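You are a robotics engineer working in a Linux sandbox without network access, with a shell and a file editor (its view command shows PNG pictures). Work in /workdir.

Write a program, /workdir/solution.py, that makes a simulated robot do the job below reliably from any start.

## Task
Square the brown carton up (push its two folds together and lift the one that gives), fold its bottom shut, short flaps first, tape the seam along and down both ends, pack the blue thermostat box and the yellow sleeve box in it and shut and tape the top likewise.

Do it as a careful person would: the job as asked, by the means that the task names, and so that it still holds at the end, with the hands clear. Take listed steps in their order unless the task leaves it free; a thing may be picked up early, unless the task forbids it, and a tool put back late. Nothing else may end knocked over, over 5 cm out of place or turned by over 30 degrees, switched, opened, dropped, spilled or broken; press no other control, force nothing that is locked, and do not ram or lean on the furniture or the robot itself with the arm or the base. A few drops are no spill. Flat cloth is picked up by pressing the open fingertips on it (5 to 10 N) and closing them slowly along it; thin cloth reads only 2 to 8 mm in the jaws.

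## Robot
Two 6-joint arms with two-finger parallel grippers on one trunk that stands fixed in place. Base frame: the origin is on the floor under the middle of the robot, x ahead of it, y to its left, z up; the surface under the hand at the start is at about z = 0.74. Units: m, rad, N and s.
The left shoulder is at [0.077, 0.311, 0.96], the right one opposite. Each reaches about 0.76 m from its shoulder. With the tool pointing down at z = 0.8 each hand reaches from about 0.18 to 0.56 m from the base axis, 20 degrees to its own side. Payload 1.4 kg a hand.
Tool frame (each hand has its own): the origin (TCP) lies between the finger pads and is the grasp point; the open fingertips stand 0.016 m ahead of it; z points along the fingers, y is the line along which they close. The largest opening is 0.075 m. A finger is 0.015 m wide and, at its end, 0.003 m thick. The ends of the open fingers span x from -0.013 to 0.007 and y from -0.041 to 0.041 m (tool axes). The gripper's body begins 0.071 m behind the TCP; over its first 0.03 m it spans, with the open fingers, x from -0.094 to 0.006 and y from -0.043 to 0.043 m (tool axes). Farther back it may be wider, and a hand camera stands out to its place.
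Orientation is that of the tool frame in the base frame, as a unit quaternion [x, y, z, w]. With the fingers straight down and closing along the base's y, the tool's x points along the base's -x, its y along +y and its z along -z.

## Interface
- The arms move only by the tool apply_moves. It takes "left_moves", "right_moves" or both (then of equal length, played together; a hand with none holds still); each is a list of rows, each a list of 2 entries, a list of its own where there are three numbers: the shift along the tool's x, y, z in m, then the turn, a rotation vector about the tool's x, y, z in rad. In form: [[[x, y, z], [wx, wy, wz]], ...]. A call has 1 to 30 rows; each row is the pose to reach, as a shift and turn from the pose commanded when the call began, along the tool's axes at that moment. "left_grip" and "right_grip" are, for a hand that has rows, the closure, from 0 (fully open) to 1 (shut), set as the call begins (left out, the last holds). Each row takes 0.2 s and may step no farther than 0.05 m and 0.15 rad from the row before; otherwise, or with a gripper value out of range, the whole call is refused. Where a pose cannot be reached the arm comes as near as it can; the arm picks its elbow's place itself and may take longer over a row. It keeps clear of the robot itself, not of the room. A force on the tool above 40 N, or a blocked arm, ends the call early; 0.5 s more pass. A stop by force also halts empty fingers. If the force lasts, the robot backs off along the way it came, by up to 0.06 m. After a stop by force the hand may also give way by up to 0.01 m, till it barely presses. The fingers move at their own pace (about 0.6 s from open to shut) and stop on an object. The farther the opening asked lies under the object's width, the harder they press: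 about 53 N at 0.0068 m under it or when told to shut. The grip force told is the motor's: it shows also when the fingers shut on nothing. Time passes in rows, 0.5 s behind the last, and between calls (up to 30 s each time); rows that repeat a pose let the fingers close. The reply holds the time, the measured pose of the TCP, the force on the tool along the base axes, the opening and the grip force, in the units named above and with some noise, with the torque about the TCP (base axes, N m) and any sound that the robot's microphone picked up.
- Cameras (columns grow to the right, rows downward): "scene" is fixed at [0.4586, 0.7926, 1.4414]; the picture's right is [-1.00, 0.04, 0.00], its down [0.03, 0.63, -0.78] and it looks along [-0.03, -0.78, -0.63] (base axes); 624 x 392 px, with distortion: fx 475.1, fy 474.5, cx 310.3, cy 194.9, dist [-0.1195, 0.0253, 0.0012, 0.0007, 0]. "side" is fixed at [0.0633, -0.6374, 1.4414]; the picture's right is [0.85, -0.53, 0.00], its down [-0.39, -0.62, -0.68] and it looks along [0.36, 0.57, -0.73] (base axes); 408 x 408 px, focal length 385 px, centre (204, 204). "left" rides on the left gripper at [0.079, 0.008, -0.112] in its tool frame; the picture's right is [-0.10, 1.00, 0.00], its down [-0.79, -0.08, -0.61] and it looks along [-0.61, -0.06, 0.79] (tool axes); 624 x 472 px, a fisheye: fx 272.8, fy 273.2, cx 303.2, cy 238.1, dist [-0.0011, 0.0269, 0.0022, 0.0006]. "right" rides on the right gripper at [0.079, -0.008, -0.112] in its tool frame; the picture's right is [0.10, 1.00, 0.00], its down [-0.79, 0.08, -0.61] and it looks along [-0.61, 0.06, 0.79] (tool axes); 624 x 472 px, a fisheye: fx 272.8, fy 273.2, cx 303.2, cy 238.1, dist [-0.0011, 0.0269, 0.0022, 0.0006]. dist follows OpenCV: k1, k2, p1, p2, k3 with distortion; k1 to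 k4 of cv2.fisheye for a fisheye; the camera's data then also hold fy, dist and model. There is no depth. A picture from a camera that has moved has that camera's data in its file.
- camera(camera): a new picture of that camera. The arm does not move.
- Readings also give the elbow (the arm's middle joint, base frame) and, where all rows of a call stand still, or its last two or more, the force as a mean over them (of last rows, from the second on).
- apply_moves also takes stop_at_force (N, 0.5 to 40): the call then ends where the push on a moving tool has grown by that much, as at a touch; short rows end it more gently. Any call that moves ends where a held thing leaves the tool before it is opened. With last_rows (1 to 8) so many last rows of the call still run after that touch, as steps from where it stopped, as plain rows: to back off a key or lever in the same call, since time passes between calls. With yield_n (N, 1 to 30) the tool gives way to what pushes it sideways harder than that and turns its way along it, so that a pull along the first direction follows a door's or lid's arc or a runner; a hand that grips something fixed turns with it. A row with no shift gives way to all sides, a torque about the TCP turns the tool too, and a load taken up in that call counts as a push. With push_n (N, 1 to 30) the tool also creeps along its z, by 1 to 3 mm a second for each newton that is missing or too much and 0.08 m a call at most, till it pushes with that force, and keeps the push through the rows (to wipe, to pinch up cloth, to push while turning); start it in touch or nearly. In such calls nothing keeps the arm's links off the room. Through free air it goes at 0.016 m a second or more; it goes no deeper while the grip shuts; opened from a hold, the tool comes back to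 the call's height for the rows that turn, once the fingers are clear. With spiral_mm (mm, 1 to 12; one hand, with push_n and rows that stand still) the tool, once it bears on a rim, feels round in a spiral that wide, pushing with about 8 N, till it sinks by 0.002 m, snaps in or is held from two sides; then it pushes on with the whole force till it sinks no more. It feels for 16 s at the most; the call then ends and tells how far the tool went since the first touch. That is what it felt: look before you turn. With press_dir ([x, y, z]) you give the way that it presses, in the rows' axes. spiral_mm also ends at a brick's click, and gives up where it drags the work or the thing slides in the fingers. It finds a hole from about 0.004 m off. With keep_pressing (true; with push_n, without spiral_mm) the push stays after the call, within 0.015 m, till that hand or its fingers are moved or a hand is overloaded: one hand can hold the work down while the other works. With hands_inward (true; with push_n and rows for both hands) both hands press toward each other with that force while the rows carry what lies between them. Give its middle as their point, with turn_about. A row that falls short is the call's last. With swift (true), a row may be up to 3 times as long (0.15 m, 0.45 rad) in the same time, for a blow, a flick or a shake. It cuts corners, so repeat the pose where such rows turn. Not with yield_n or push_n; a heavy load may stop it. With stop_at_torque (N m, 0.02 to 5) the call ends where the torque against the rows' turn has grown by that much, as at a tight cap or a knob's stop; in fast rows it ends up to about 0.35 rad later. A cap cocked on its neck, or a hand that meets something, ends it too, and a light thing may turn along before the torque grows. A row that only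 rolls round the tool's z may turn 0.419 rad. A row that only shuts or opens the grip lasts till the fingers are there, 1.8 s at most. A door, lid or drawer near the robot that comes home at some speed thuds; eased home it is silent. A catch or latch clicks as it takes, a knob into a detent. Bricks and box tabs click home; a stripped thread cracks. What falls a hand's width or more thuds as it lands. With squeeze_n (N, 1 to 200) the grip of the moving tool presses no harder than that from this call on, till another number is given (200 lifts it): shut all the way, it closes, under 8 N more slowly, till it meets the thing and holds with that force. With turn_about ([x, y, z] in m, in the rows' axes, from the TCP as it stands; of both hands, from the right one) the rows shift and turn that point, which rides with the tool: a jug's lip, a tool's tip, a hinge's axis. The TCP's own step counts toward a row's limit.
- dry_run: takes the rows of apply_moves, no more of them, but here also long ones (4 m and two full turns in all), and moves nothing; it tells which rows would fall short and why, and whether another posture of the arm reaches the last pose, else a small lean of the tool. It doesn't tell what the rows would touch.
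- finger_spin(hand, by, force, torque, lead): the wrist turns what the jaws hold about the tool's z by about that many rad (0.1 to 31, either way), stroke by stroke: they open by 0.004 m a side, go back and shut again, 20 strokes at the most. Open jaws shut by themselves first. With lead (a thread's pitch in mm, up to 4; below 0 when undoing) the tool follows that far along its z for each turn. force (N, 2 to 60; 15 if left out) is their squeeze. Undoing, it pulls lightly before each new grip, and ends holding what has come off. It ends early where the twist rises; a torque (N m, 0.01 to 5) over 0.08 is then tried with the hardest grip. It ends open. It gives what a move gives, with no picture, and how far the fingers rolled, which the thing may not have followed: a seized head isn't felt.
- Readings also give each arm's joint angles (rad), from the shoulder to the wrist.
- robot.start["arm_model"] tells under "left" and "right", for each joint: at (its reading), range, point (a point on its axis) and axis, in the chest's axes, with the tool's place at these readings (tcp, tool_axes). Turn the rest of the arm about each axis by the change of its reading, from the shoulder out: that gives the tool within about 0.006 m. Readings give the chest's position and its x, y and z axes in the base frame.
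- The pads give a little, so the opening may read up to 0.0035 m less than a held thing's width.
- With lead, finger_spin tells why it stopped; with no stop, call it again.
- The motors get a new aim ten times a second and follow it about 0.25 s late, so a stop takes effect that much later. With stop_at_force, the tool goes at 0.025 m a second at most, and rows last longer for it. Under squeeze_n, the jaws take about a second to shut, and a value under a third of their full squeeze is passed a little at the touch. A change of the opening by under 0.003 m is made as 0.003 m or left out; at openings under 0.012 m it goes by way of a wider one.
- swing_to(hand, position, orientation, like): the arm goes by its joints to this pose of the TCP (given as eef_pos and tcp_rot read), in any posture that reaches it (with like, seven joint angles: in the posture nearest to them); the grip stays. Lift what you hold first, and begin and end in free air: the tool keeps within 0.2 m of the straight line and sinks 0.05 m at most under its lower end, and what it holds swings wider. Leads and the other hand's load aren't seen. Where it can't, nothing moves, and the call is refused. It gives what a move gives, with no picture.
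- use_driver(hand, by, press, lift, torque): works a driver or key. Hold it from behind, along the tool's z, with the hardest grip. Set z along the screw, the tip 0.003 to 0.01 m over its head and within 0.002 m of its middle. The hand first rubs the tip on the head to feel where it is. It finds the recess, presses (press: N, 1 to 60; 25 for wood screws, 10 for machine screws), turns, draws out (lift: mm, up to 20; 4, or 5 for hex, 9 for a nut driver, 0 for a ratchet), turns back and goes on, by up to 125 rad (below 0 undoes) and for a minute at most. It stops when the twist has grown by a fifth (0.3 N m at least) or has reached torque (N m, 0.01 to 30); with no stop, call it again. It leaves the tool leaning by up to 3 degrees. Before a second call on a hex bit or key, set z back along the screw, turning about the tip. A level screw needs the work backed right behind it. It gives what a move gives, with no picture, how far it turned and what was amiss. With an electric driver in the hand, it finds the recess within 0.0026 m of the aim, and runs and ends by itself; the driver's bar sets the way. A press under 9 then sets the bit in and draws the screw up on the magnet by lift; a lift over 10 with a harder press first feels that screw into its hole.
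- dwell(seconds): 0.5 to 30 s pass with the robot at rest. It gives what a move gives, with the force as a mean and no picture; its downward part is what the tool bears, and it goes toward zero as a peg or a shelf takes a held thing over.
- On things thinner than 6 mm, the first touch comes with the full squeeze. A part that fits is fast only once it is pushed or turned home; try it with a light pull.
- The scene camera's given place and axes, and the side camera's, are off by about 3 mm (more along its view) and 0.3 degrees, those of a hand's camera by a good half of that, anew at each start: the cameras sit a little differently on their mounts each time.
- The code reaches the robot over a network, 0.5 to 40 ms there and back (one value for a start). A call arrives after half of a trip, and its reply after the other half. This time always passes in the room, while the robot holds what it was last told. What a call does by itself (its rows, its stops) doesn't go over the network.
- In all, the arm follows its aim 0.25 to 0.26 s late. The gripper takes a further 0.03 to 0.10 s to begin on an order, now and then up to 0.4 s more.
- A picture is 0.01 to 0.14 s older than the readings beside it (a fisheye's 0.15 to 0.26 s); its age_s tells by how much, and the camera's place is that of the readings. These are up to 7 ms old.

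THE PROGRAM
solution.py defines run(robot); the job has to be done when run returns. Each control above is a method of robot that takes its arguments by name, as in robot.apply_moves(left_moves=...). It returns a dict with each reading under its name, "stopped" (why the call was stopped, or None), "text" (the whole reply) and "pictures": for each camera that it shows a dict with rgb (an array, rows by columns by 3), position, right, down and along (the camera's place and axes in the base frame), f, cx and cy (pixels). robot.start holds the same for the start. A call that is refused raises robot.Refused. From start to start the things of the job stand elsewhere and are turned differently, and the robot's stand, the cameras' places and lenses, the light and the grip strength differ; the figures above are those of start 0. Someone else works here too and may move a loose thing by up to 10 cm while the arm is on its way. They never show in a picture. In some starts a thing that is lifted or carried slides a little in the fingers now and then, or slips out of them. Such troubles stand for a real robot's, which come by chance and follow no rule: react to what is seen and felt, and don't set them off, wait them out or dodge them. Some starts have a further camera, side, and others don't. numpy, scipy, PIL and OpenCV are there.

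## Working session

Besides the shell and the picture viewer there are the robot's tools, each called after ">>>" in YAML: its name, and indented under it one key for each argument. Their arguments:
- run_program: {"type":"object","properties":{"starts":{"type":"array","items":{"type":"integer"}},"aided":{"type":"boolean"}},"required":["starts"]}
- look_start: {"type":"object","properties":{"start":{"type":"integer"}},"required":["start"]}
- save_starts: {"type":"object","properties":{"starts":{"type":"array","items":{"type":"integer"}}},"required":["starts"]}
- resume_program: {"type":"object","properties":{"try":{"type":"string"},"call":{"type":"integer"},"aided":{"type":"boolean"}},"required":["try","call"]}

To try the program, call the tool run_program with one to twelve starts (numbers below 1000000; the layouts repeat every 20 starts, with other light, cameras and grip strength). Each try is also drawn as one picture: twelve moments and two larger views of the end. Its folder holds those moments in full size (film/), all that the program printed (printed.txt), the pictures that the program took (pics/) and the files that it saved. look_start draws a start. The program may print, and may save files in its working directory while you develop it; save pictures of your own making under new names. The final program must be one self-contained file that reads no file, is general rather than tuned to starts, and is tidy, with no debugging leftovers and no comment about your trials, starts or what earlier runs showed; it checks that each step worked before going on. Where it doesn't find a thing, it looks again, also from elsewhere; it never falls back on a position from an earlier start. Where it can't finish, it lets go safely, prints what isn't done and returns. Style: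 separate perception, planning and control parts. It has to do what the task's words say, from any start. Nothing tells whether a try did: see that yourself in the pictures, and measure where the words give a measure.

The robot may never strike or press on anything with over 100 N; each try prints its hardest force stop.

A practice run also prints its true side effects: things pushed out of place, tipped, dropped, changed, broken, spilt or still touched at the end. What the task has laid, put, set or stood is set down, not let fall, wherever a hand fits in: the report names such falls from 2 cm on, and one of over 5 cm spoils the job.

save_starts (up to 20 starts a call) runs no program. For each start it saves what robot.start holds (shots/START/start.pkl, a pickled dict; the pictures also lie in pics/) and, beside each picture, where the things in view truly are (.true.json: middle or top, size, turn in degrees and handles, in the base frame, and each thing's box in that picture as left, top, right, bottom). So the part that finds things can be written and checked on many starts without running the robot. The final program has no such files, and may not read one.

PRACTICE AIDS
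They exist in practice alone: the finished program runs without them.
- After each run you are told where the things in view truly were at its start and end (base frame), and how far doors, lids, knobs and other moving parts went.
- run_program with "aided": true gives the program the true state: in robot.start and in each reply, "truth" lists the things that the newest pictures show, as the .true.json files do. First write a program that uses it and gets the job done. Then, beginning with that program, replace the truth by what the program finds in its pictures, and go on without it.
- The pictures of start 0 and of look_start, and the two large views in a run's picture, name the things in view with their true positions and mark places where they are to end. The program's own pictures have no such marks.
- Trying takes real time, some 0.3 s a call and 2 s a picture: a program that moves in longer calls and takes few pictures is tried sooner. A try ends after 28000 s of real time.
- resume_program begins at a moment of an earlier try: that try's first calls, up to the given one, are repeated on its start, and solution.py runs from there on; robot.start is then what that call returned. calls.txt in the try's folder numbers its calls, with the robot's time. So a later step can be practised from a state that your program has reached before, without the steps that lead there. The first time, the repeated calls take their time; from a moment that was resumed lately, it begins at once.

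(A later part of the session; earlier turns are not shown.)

View /workdir/v/t140a.png

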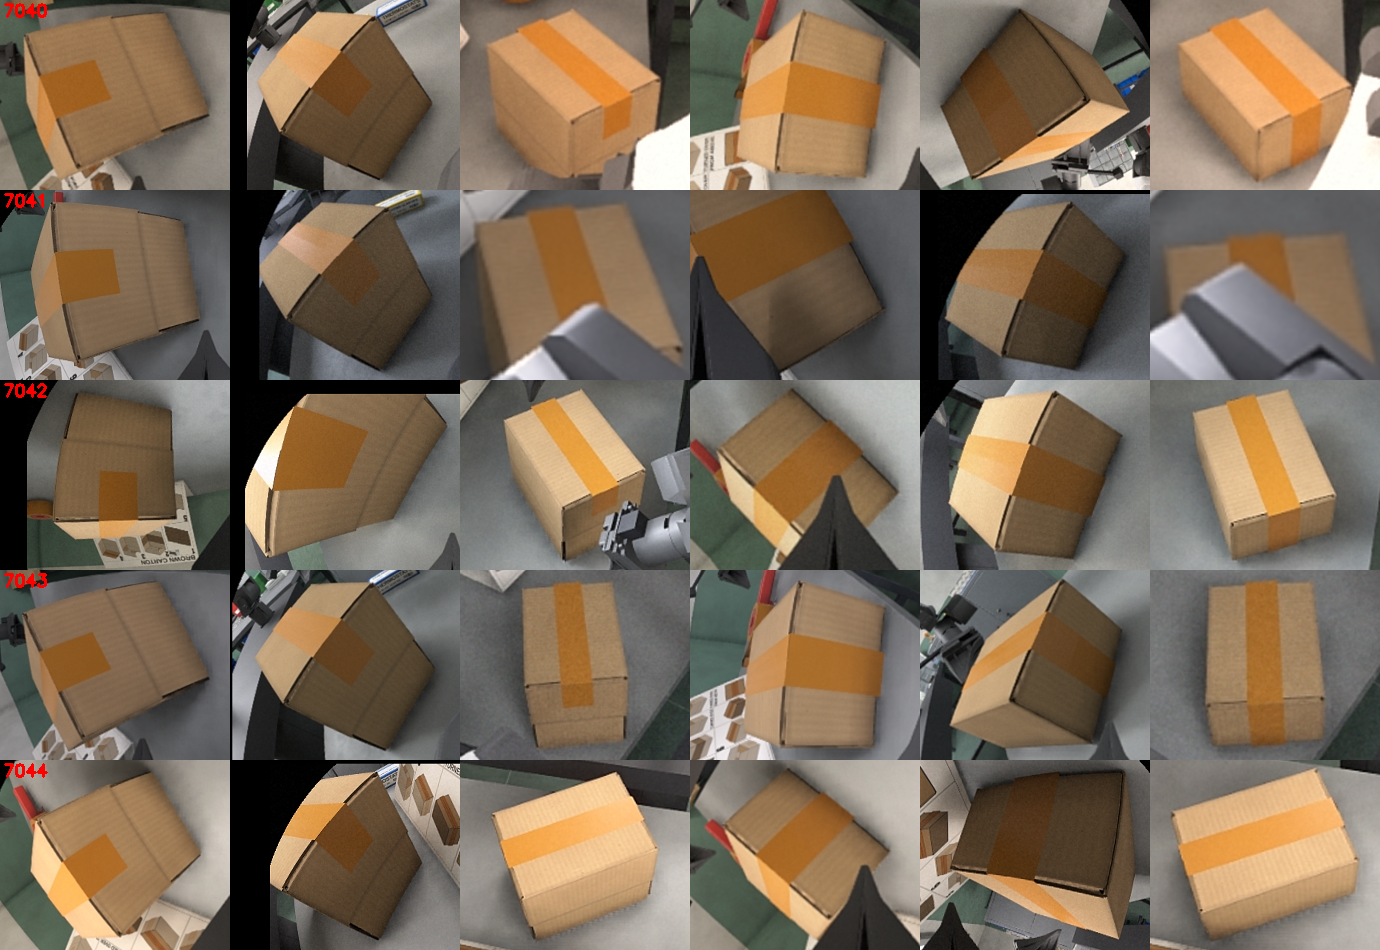

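View /workdir/v/t140b.png

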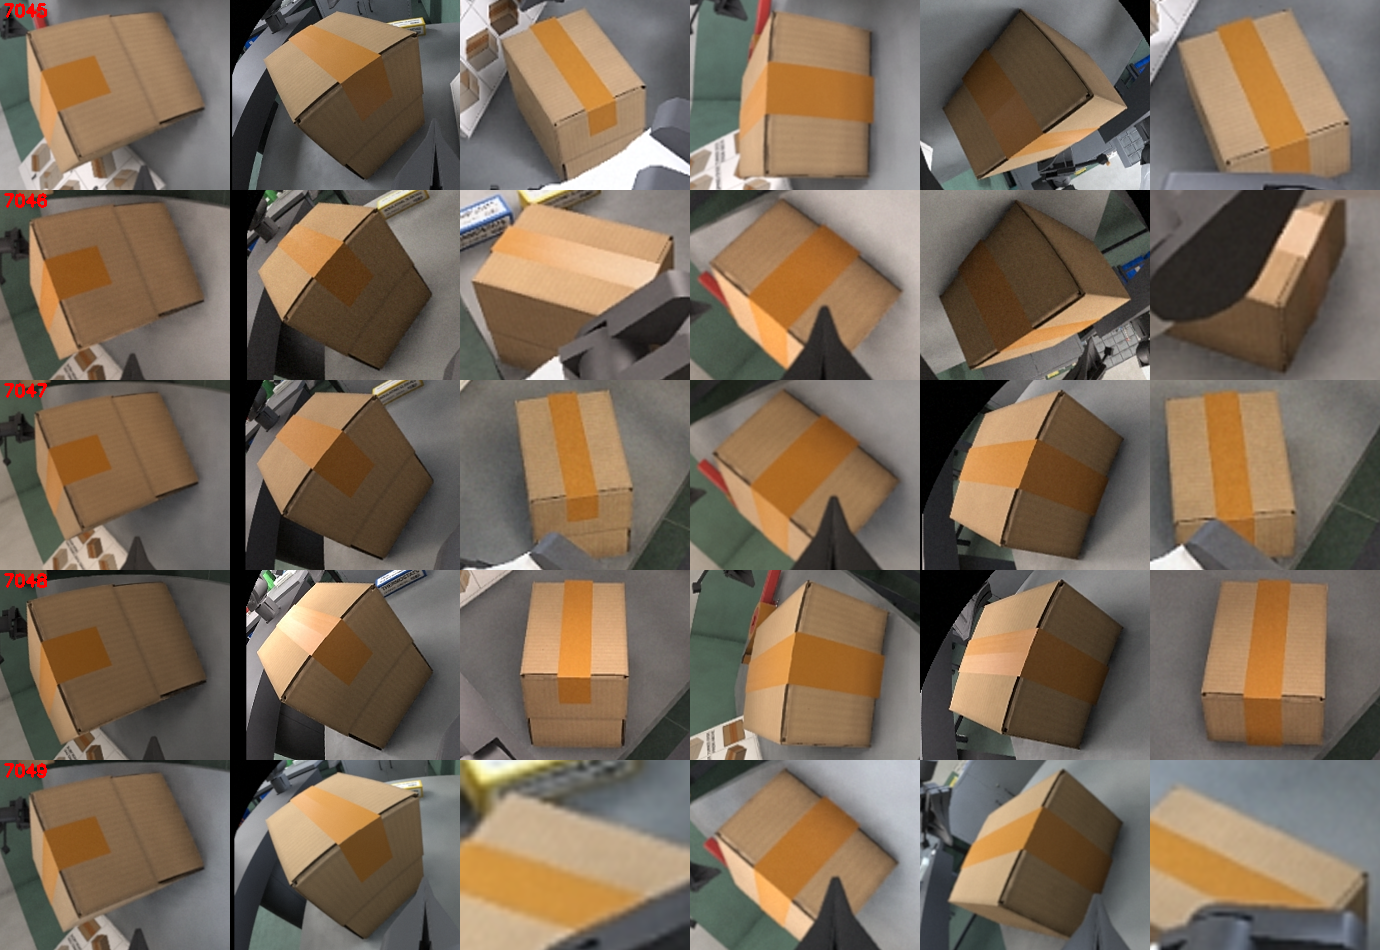

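View /workdir/v/i140.png

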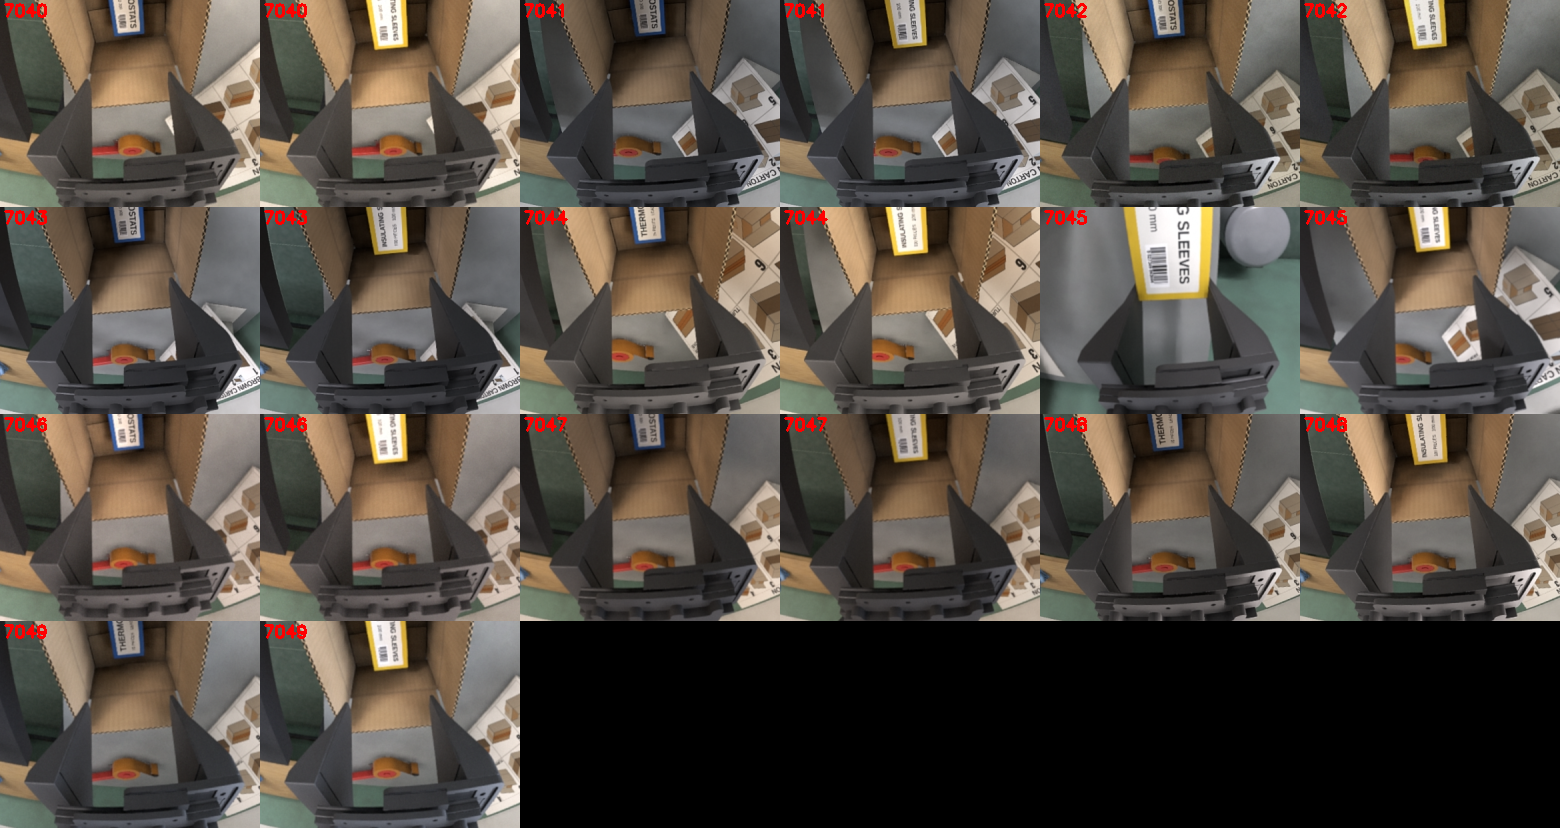

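View /workdir/v/e140.png

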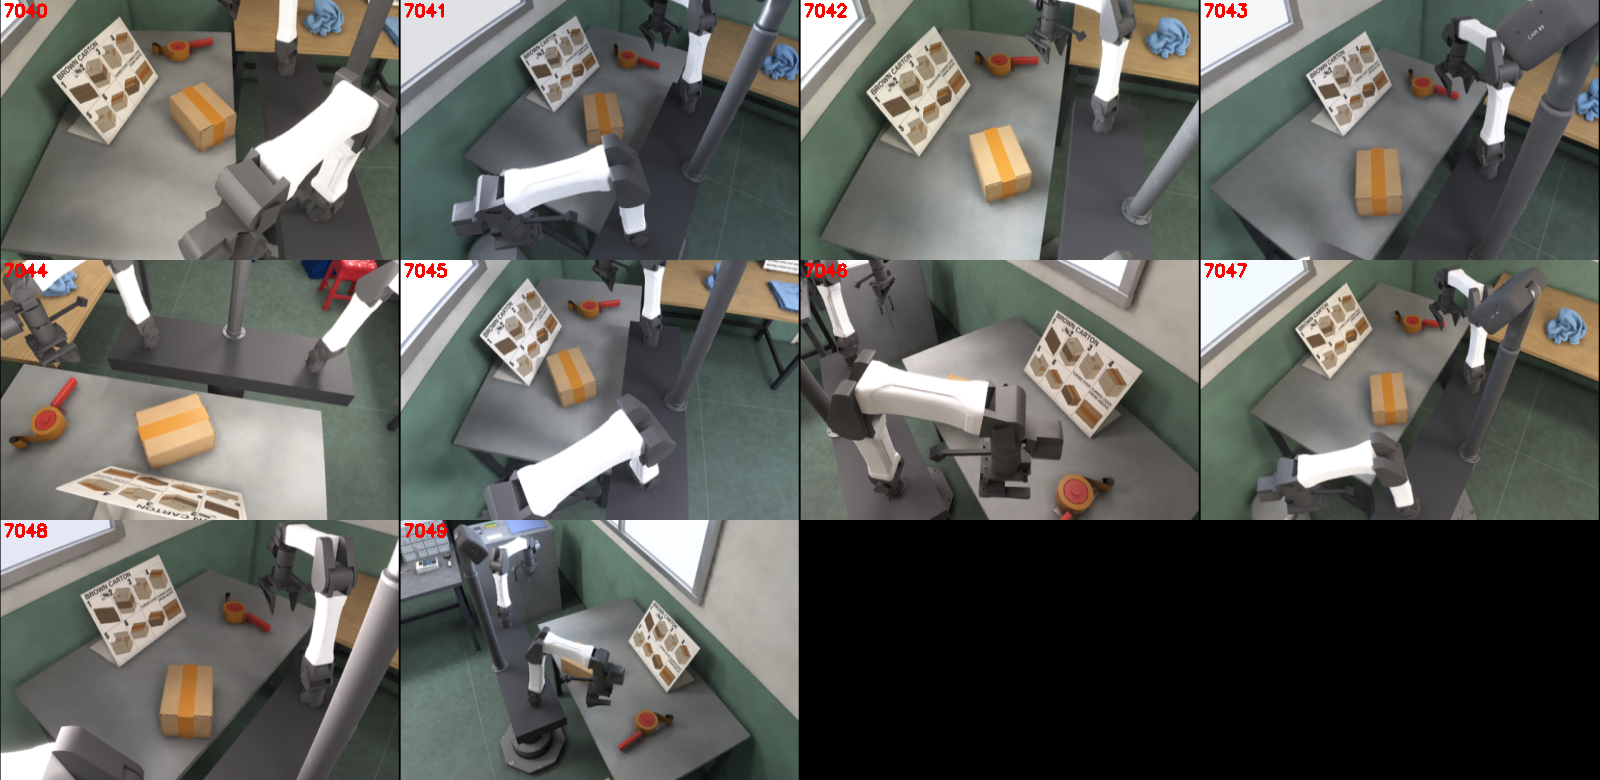

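```bash
cd /workdir && for r in runs/139_start7030 runs/140_start7042 runs/140_start7045 runs/140_start7049 runs/140_start7044; do echo "== $r"; ls $r; cat $r/printed.txt | head -30; grep -n -i -E "left the tool|leaves|slip|thud|stopped" $r/calls.txt | head; done; cat dev/pp
```

```text
== runs/139_start7030
calls.txt
film
film.png
pics
printed.txt
solution.py
Trying again: a move stopped: stopped in row 5 (right hand): the held thing left the tool; the commanded pose is now the measured one.
== runs/140_start7042
calls.txt
film
film.png
pics
printed.txt
solution.py
Trying again: the tape does not stick all along.
Trying again: a move stopped: stopped in row 6 (right hand): the held thing left the tool; the commanded pose is now the measured one.
== runs/140_start7045
calls.txt
film
film.png
pics
printed.txt
solution.py
Trying again: the yellow sleeve box has slid in the fingers.
== runs/140_start7049
calls.txt
film
film.png
pics
printed.txt
solution.py
Trying again: the blue thermostat box is not between the fingers.
== runs/140_start7044
calls.txt
film
film.png
pics
printed.txt
solution.py
Trying again: the carton does not stay square.
#!/usr/bin/env python3
# pp RUN A B [cams] -> v/a.png
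import sys,glob,cv2,numpy as np,os
run,a,b=sys.argv[1],int(sys.argv[2]),int(sys.argv[3]); cams=sys.argv[4:] or ['left','right','scene']
F=[f for k,f in sorted((int(os.path.basename(f).split('_')[0]),f) for f in glob.glob(f'/workdir/runs/{run}/pics/*.png')) if a<=k<=b and any(c in f.split('/')[-1] for c in cams)]
ims=[cv2.putText(cv2.resize(cv2.imread(f),(500,378)),f.split('/')[-1],(3,16),0,.55,(0,255,255),2) for f in F]
ims+=[ims[0]*0]*(-len(ims)%3)
cv2.imwrite('/workdir/v/a.png',np.vstack([np.hstack(ims[i:i+3]) for i in range(0,len(ims),3)]))
```

```bash
cd /workdir && head -5 runs/140_start7042/calls.txt | cut -c1-250; ls runs/140_start7042/pics | sort -n | awk -F_ '$1>=225' | tr '\n' ' '; echo; echo; ls runs/139_start7030/pics | sort -n | awk -F_ '$1>=150' | tr '\n' ' '; dev/pp 140_start7042 262 306 left right
```

```text
1 0.0 s camera
2 0.1 s camera
3 3.0 s apply_moves
4 3.0 s camera
5 3.0 s camera
225_right.json 225_right.png 227_scene.json 227_scene.png 228_left.json 228_left.png 229_right.json 229_right.png 232_scene.json 232_scene.png 233_right.json 233_right.png 239_right.json 239_right.png 256_right.json 256_right.png 261_scene.json 261_scene.png 262_right.json 262_right.png 265_left.json 265_left.png 267_right.json 267_right.png 268_scene.json 268_scene.png 269_side.json 269_side.png 271_left.json 271_left.png 273_right.json 273_right.png 274_scene.json 274_scene.png 275_side.json 275_side.png 277_left.json 277_left.png 279_right.json 279_right.png 280_scene.json 280_scene.png 281_side.json 281_side.png 286_scene.json 286_scene.png 287_left.json 287_left.png 288_right.json 288_right.png 291_left.json 291_left.png 293_right.json 293_right.png 294_scene.json 294_scene.png 295_side.json 295_side.png 297_left.json 297_left.png 299_right.json 299_right.png 300_scene.json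 300_scene.png 301_side.json 301_side.png 303_left.json 303_left.png 306_right.json 306_right.png 307_scene.json 307_scene.png 308_side.json 308_side.png 309_scene.json 309_scene.png 310_right.json 310_right.png 312_right.json 312_right.png 313_scene.json 313_scene.png 314_side.json 314_side.png 316_scene.json 316_scene.png 317_left.json 317_left.png 318_right.json 318_right.png 320_scene.json 320_scene.png 321_left.json 321_left.png 322_right.json 322_right.png 324_scene.json 324_scene.png 325_right.json 325_right.png 331_right.json 331_right.png 347_right.json 347_right.png 352_scene.json 352_scene.png 353_right.json 353_right.png 356_left.json 356_left.png 358_right.json 358_right.png 359_scene.json 359_scene.png 360_side.json 360_side.png 364_scene.json 364_scene.png 365_left.json 365_left.png 366_right.json 366_right.png 372_scene.json 372_scene.png 373_left.json 373_left.png 374_right.json 374_right.png 377_scene.json 377_scene.png 378_left.json 378_left.png 379_right.json 379_right.png 384_scene.json 384_scene.png 385_left.json 385_left.png 386_right.json 386_right.png 389_scene.json 389_scene.png 390_left.json 390_left.png 395_scene.json 395_scene.png 396_left.json 396_left.png 397_right.json 397_right.png 398_left.json 398_left.png 402_left.json 402_left.png 405_scene.json 405_scene.png 406_left.json 406_left.png 411_scene.json 411_scene.png 412_left.json 412_left.png 413_right.json 413_right.png 414_left.json 414_left.png 418_left.json 418_left.png 421_scene.json 421_scene.png 422_left.json 422_left.png 423_right.json 423_right.png 426_scene.json 426_scene.png 427_left.json 427_left.png 428_right.json 428_right.png 431_scene.json 431_scene.png 432_left.json 432_left.png 433_right.json 433_right.png 437_scene.json 437_scene.png 438_left.json 438_left.png 446_scene.json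 446_scene.png 447_right.json 447_right.png 459_scene.json 459_scene.png 460_left.json 460_left.png 461_right.json 461_right.png 462_scene.json 462_scene.png 463_right.json 463_right.png 465_right.json 465_right.png 466_scene.json 466_scene.png 467_side.json 467_side.png 469_scene.json 469_scene.png 470_left.json 470_left.png 471_right.json 471_right.png 473_scene.json 473_scene.png 474_left.json 474_left.png 475_right.json 475_right.png 477_scene.json 477_scene.png 478_right.json 478_right.png 488_scene.json 488_scene.png 489_left.json 489_left.png 490_right.json 490_right.png 492_right.json 492_right.png 493_scene.json 493_scene.png 494_side.json 494_side.png 495_scene.json 495_scene.png 496_right.json 496_right.png 498_scene.json 498_scene.png 499_right.json 499_right.png 503_right.json 503_right.png 508_scene.json 508_scene.png 509_right.json 509_right.png 511_scene.json 511_scene.png 512_left.json 512_left.png 513_right.json 513_right.png 515_scene.json 515_scene.png 516_left.json 516_left.png 517_right.json 517_right.png 520_scene.json 520_scene.png 521_right.json 521_right.png 527_right.json 527_right.png 542_right.json 542_right.png 547_scene.json 547_scene.png 548_right.json 548_right.png 551_left.json 551_left.png 553_right.json 553_right.png 554_scene.json 554_scene.png 555_side.json 555_side.png 558_scene.json 558_scene.png 559_right.json 559_right.png 563_right.json 563_right.png 568_scene.json 568_scene.png 569_right.json 569_right.png 

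155_scene.json 155_scene.png 156_left.json 156_left.png 157_right.json 157_right.png 159_scene.json 159_scene.png 160_right.json 160_right.png 170_scene.json 170_scene.png 171_left.json 171_left.png 172_right.json 172_right.png 175_scene.json 175_scene.png 176_left.json 176_left.png 177_right.json 177_right.png 182_scene.json 182_scene.png 183_left.json 183_left.png 184_right.json 184_right.png 187_scene.json 187_scene.png 188_left.json 188_left.png 189_right.json 189_right.png 192_scene.json 192_scene.png 193_left.json 193_left.png 194_right.json 194_right.png 198_scene.json 198_scene.png 199_left.json 199_left.png 208_scene.json 208_scene.png 209_right.json 209_right.png 223_scene.json 223_scene.png 224_left.json 224_left.png 225_right.json 225_right.png 226_scene.json 226_scene.png 227_right.json 227_right.png 229_scene.json 229_scene.png 230_left.json 230_left.png 231_right.json 231_right.png 233_scene.json 233_scene.png 234_left.json 234_left.png 235_right.json 235_right.png 238_scene.json 238_scene.png 239_right.json 239_right.png 245_right.json 245_right.png 262_right.json 262_right.png 267_scene.json 267_scene.png 268_right.json 268_right.png 271_left.json 271_left.png 273_right.json 273_right.png 274_scene.json 274_scene.png 275_side.json 275_side.png 279_scene.json 279_scene.png 280_left.json 280_left.png 281_right.json 281_right.png 287_scene.json 287_scene.png 288_left.json 288_left.png 289_right.json 289_right.png 292_scene.json 292_scene.png 293_left.json 293_left.png 294_right.json 294_right.png 299_scene.json 299_scene.png 300_left.json 300_left.png 301_right.json 301_right.png 304_scene.json 304_scene.png 305_left.json 305_left.png 310_scene.json 310_scene.png 311_left.json 311_left.png 312_right.json 312_right.png 313_left.json 313_left.png 317_left.json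 317_left.png 320_scene.json 320_scene.png 321_left.json 321_left.png 326_scene.json 326_scene.png 327_left.json 327_left.png 328_right.json 328_right.png 329_left.json 329_left.png 333_left.json 333_left.png 336_scene.json 336_scene.png 337_left.json 337_left.png 338_right.json 338_right.png 341_scene.json 341_scene.png 342_left.json 342_left.png 343_right.json 343_right.png 346_scene.json 346_scene.png 347_left.json 347_left.png 348_right.json 348_right.png 352_scene.json 352_scene.png 353_left.json 353_left.png 361_scene.json 361_scene.png 362_right.json 362_right.png 375_scene.json 375_scene.png 376_left.json 376_left.png 377_right.json 377_right.png 378_scene.json 378_scene.png 379_right.json 379_right.png 381_scene.json 381_scene.png 382_left.json 382_left.png 383_right.json 383_right.png 385_scene.json 385_scene.png 386_left.json 386_left.png 387_right.json 387_right.png 390_scene.json 390_scene.png 391_right.json 391_right.png 402_scene.json 402_scene.png 403_left.json 403_left.png 404_right.json 404_right.png 406_right.json 406_right.png 407_scene.json 407_scene.png 408_side.json 408_side.png 409_scene.json 409_scene.png 410_right.json 410_right.png 412_scene.json 412_scene.png 413_left.json 413_left.png 414_right.json 414_right.png 416_scene.json 416_scene.png 417_left.json 417_left.png 418_right.json 418_right.png 421_scene.json 421_scene.png 422_right.json 422_right.png 428_right.json 428_right.png 443_right.json 443_right.png 448_scene.json 448_scene.png 449_right.json 449_right.png 452_left.json 452_left.png 454_right.json 454_right.png 455_scene.json 455_scene.png 456_side.json 456_side.png 458_scene.json 458_scene.png 459_right.json 459_right.png 463_right.json 463_right.png 468_scene.json 468_scene.png 469_right.json 469_right.png 
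```

View /workdir/v/a.png

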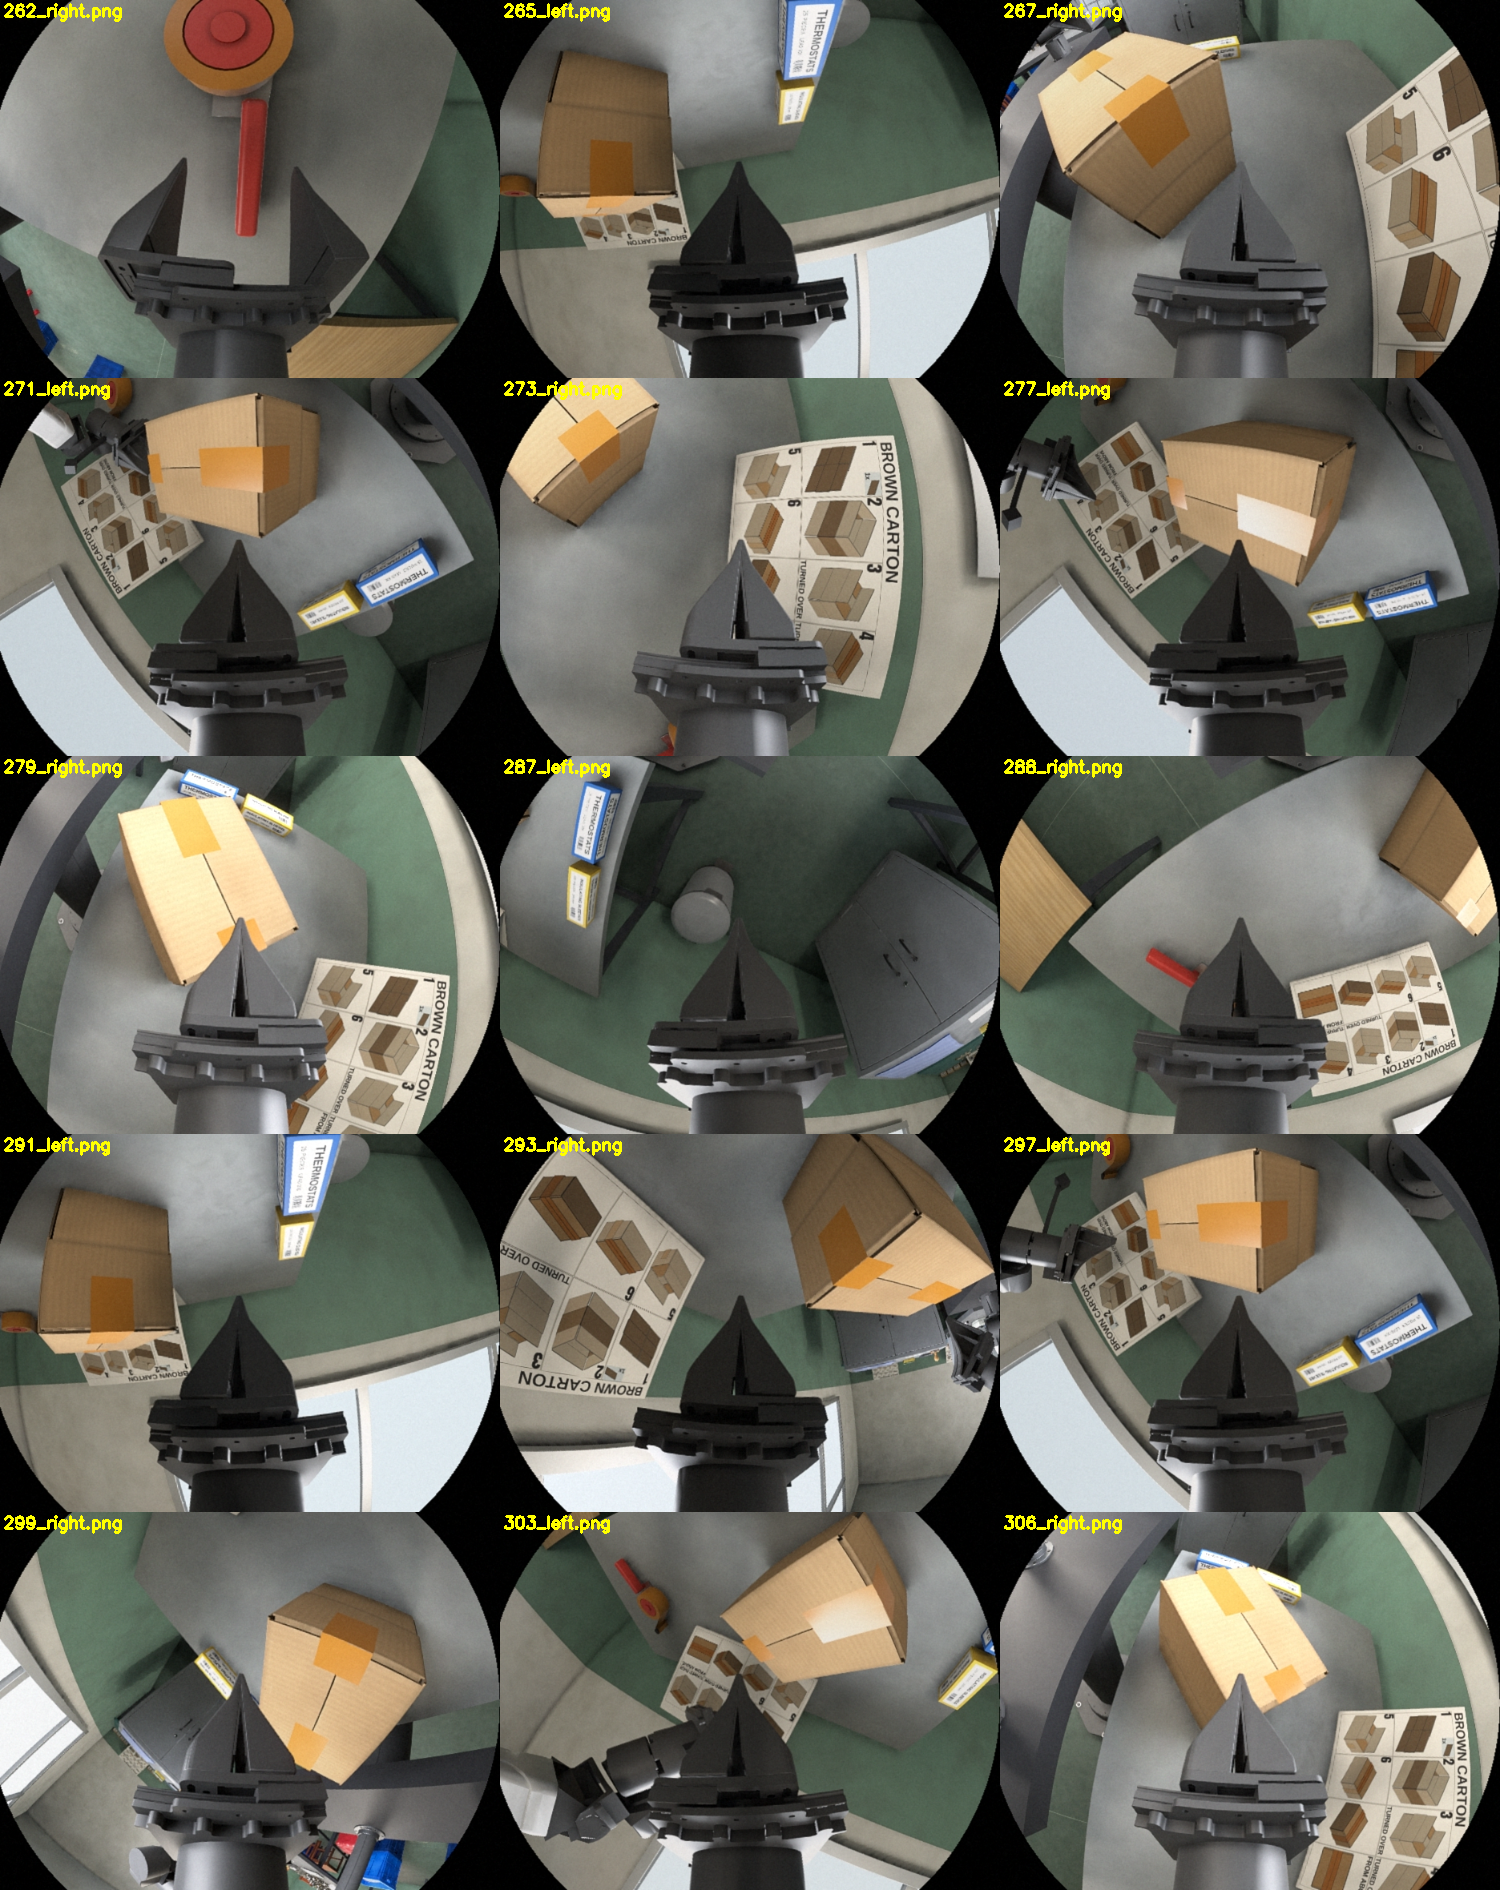

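```bash
cd /workdir && python3 - <<'E'
import cv2,numpy as np
F=[('140_start7042',x) for x in ['356_left','358_right','360_side','478_right','488_scene','492_right','494_side','508_scene','568_scene']]+[('139_start7030',x) for x in ['391_right','402_scene','406_right','408_side','422_right','468_scene']]
ims=[cv2.putText(cv2.resize(cv2.imread(f'runs/{r}/pics/{x}.png'),(500,378)),r[-4:]+' '+x,(3,16),0,.55,(0,255,255),2) for r,x in F]
cv2.imwrite('v/a.png',np.vstack([np.hstack(ims[i:i+3]) for i in range(0,len(ims),3)]))
E
```

```text
(no output)
```

View /workdir/v/a.png

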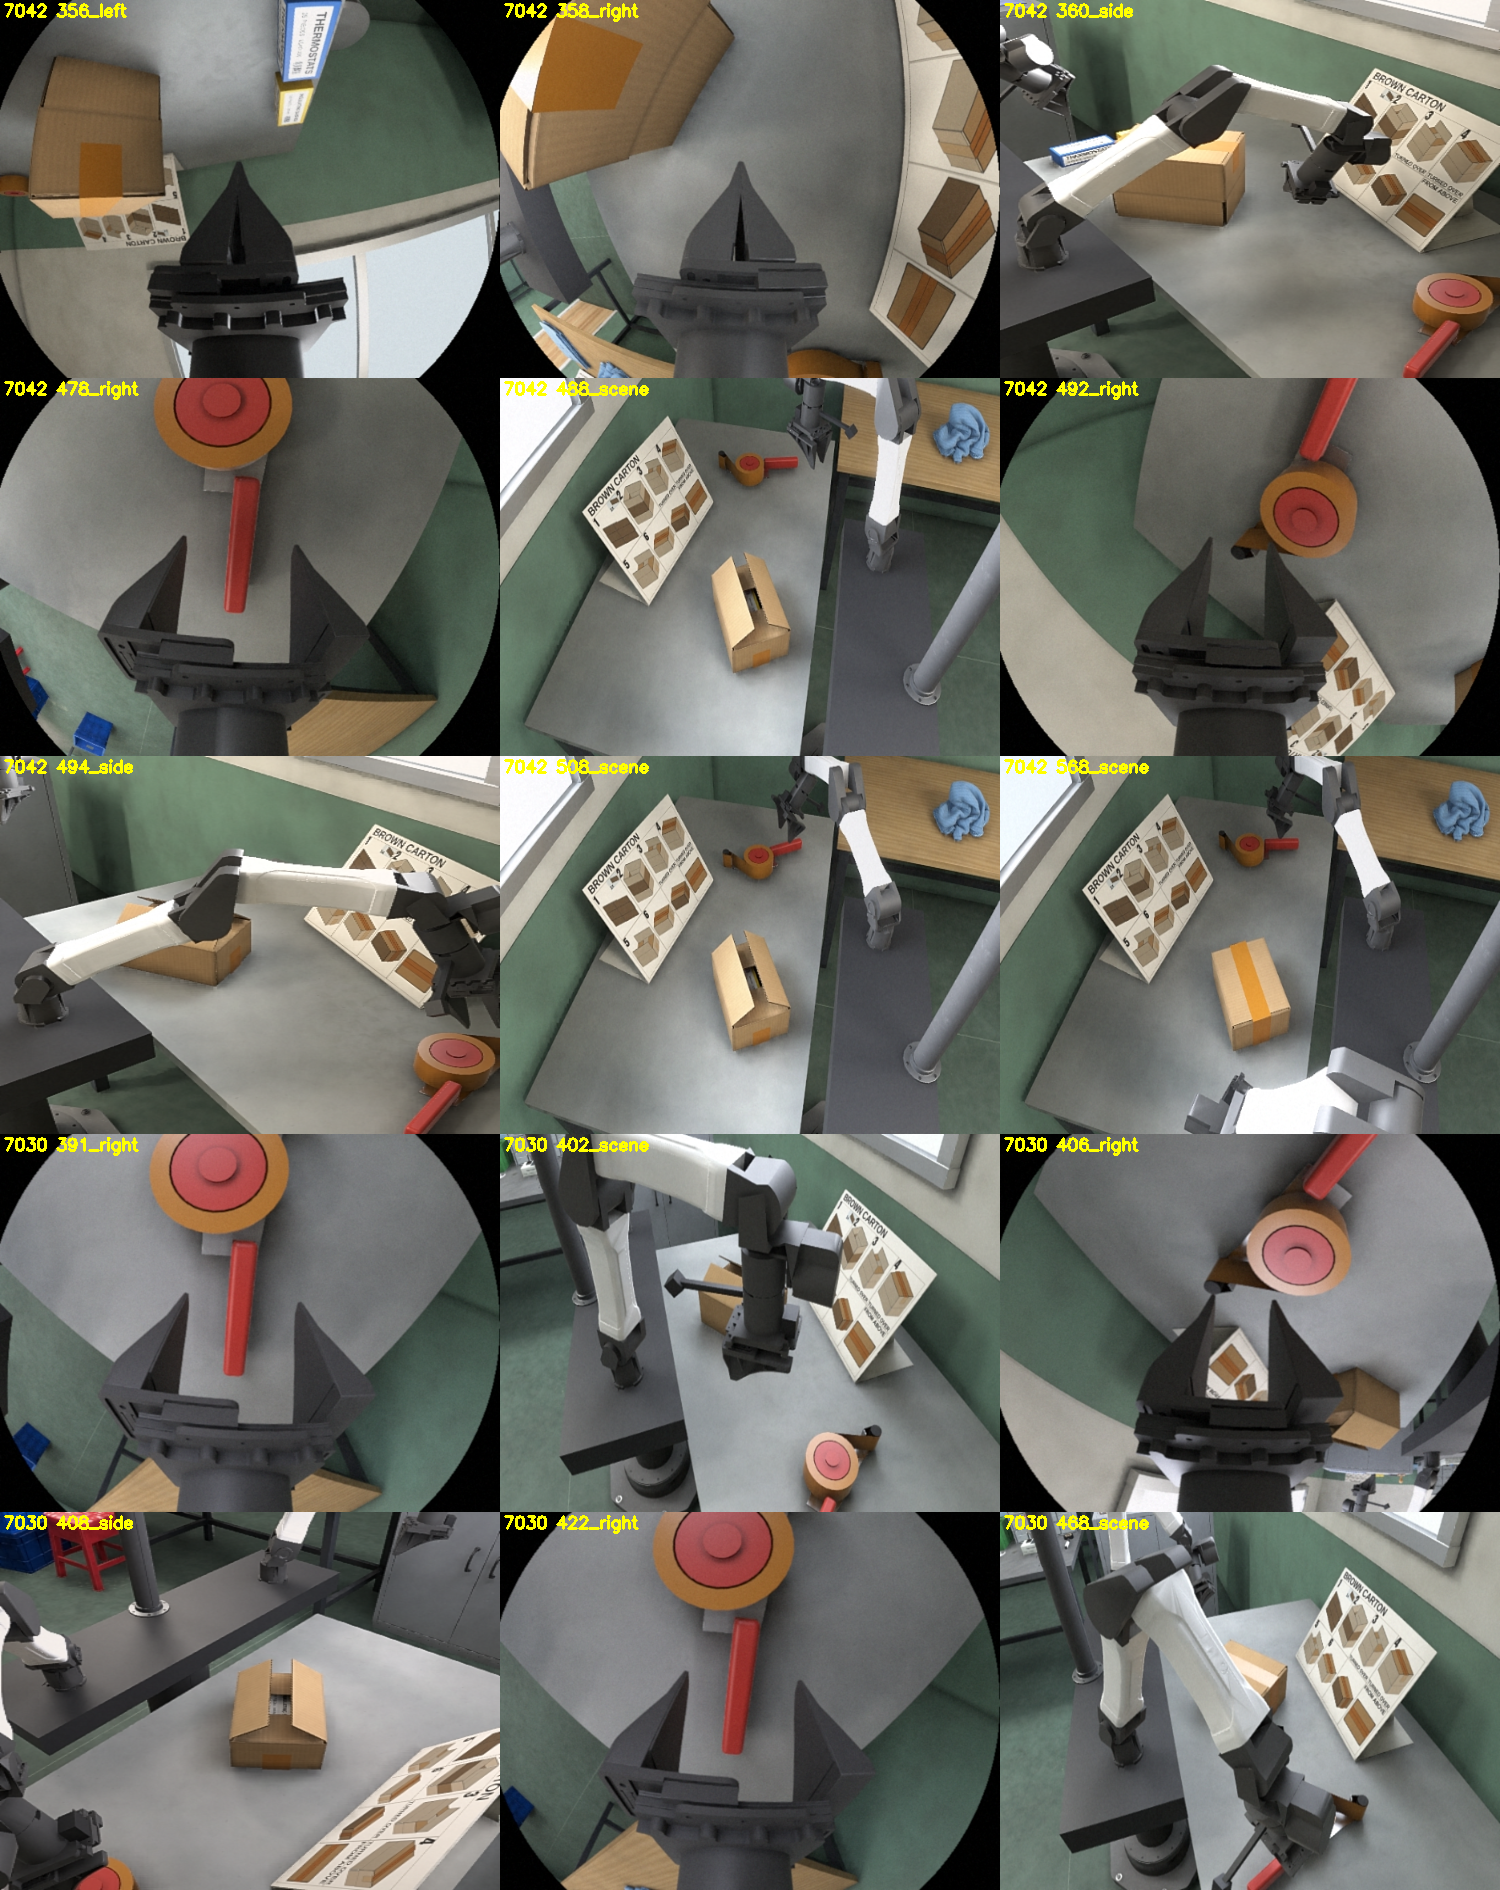

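```bash
cd /workdir && wc -l solution.py && python3 -m py_compile solution.py && echo compiles; grep -n -E "open\(|truth|imwrite|\.save\(|pickle|#dev|TODO|debug|start [0-9]|layout|run [0-9]|trial" solution.py | head -20; grep -n -E "^(import|from) " solution.py; grep -n "print(" solution.py; awk 'length>100' solution.py | wc -l; python3 -m pyflakes solution.py 2>/dev/null | head; sed -n 1,30p solution.py
```

```text
3051 solution.py
compiles
6:import re
7:from collections import namedtuple
8:from contextlib import suppress
9:from itertools import compress, product
11:import cv2
12:import numpy as np
13:from scipy.optimize import least_squares
14:from scipy.spatial.transform import Rotation
3025:            print(f"Trying again: {trouble}.")
3050:        print(f"Stopped: {error}. Not done: {', '.join(to_do)}.")
0
"""Erects a carton, packs two boxes in it and tapes it shut, with two arms.

The parts are geometry, perception, planning, control and the steps of the job.
Places are in the base frame, in metres and newtons. Angles that are written out are degrees.
"""
import re
from collections import namedtuple
from contextlib import suppress
from itertools import compress, product

import cv2
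import numpy as np
from scipy.optimize import least_squares
from scipy.spatial.transform import Rotation

# ---------------------------------------------------------------------------------------------
# Geometry
# ---------------------------------------------------------------------------------------------

DEG = np.pi / 180
TABLE = 0.74
X, Y, Z = np.eye(3)
DOWN = np.diag([-1.0, 1.0, -1.0])
HANDS = ("left", "right")
SIDE = {"left": 1.0, "right": -1.0}
OTHER = {"left": "right", "right": "left"}


class Trouble(Exception):
    """A step did not work."""
```

```bash
cd /workdir && for r in runs/139_start* runs/140_start*; do cmp -s solution.py $r/solution.py && echo -n "same " || echo -n "DIFF "; echo "$r: $(cut -c1-70 $r/printed.txt | tr '\n' '|')"; done
```

```text
same runs/139_start7030: Trying again: a move stopped: stopped in row 5 (right hand): the held |
same runs/139_start7031: 
same runs/139_start7032: 
same runs/139_start7033: 
same runs/139_start7034: 
same runs/139_start7035: 
same runs/139_start7036: 
same runs/139_start7037: Trying again: the arms have no room to move the blue thermostat box.|
same runs/139_start7038: 
same runs/139_start7039: 
same runs/140_start7040: 
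same runs/140_start7041: 
same runs/140_start7042: Trying again: the tape does not stick all along.|Trying again: a move stopped: stopped in row 6 (right hand): the held |
same runs/140_start7043: 
same runs/140_start7044: Trying again: the carton does not stay square.|
same runs/140_start7045: Trying again: the yellow sleeve box has slid in the fingers.|
same runs/140_start7046: 
same runs/140_start7047: 
same runs/140_start7048: 
same runs/140_start7049: Trying again: the blue thermostat box is not between the fingers.|
```

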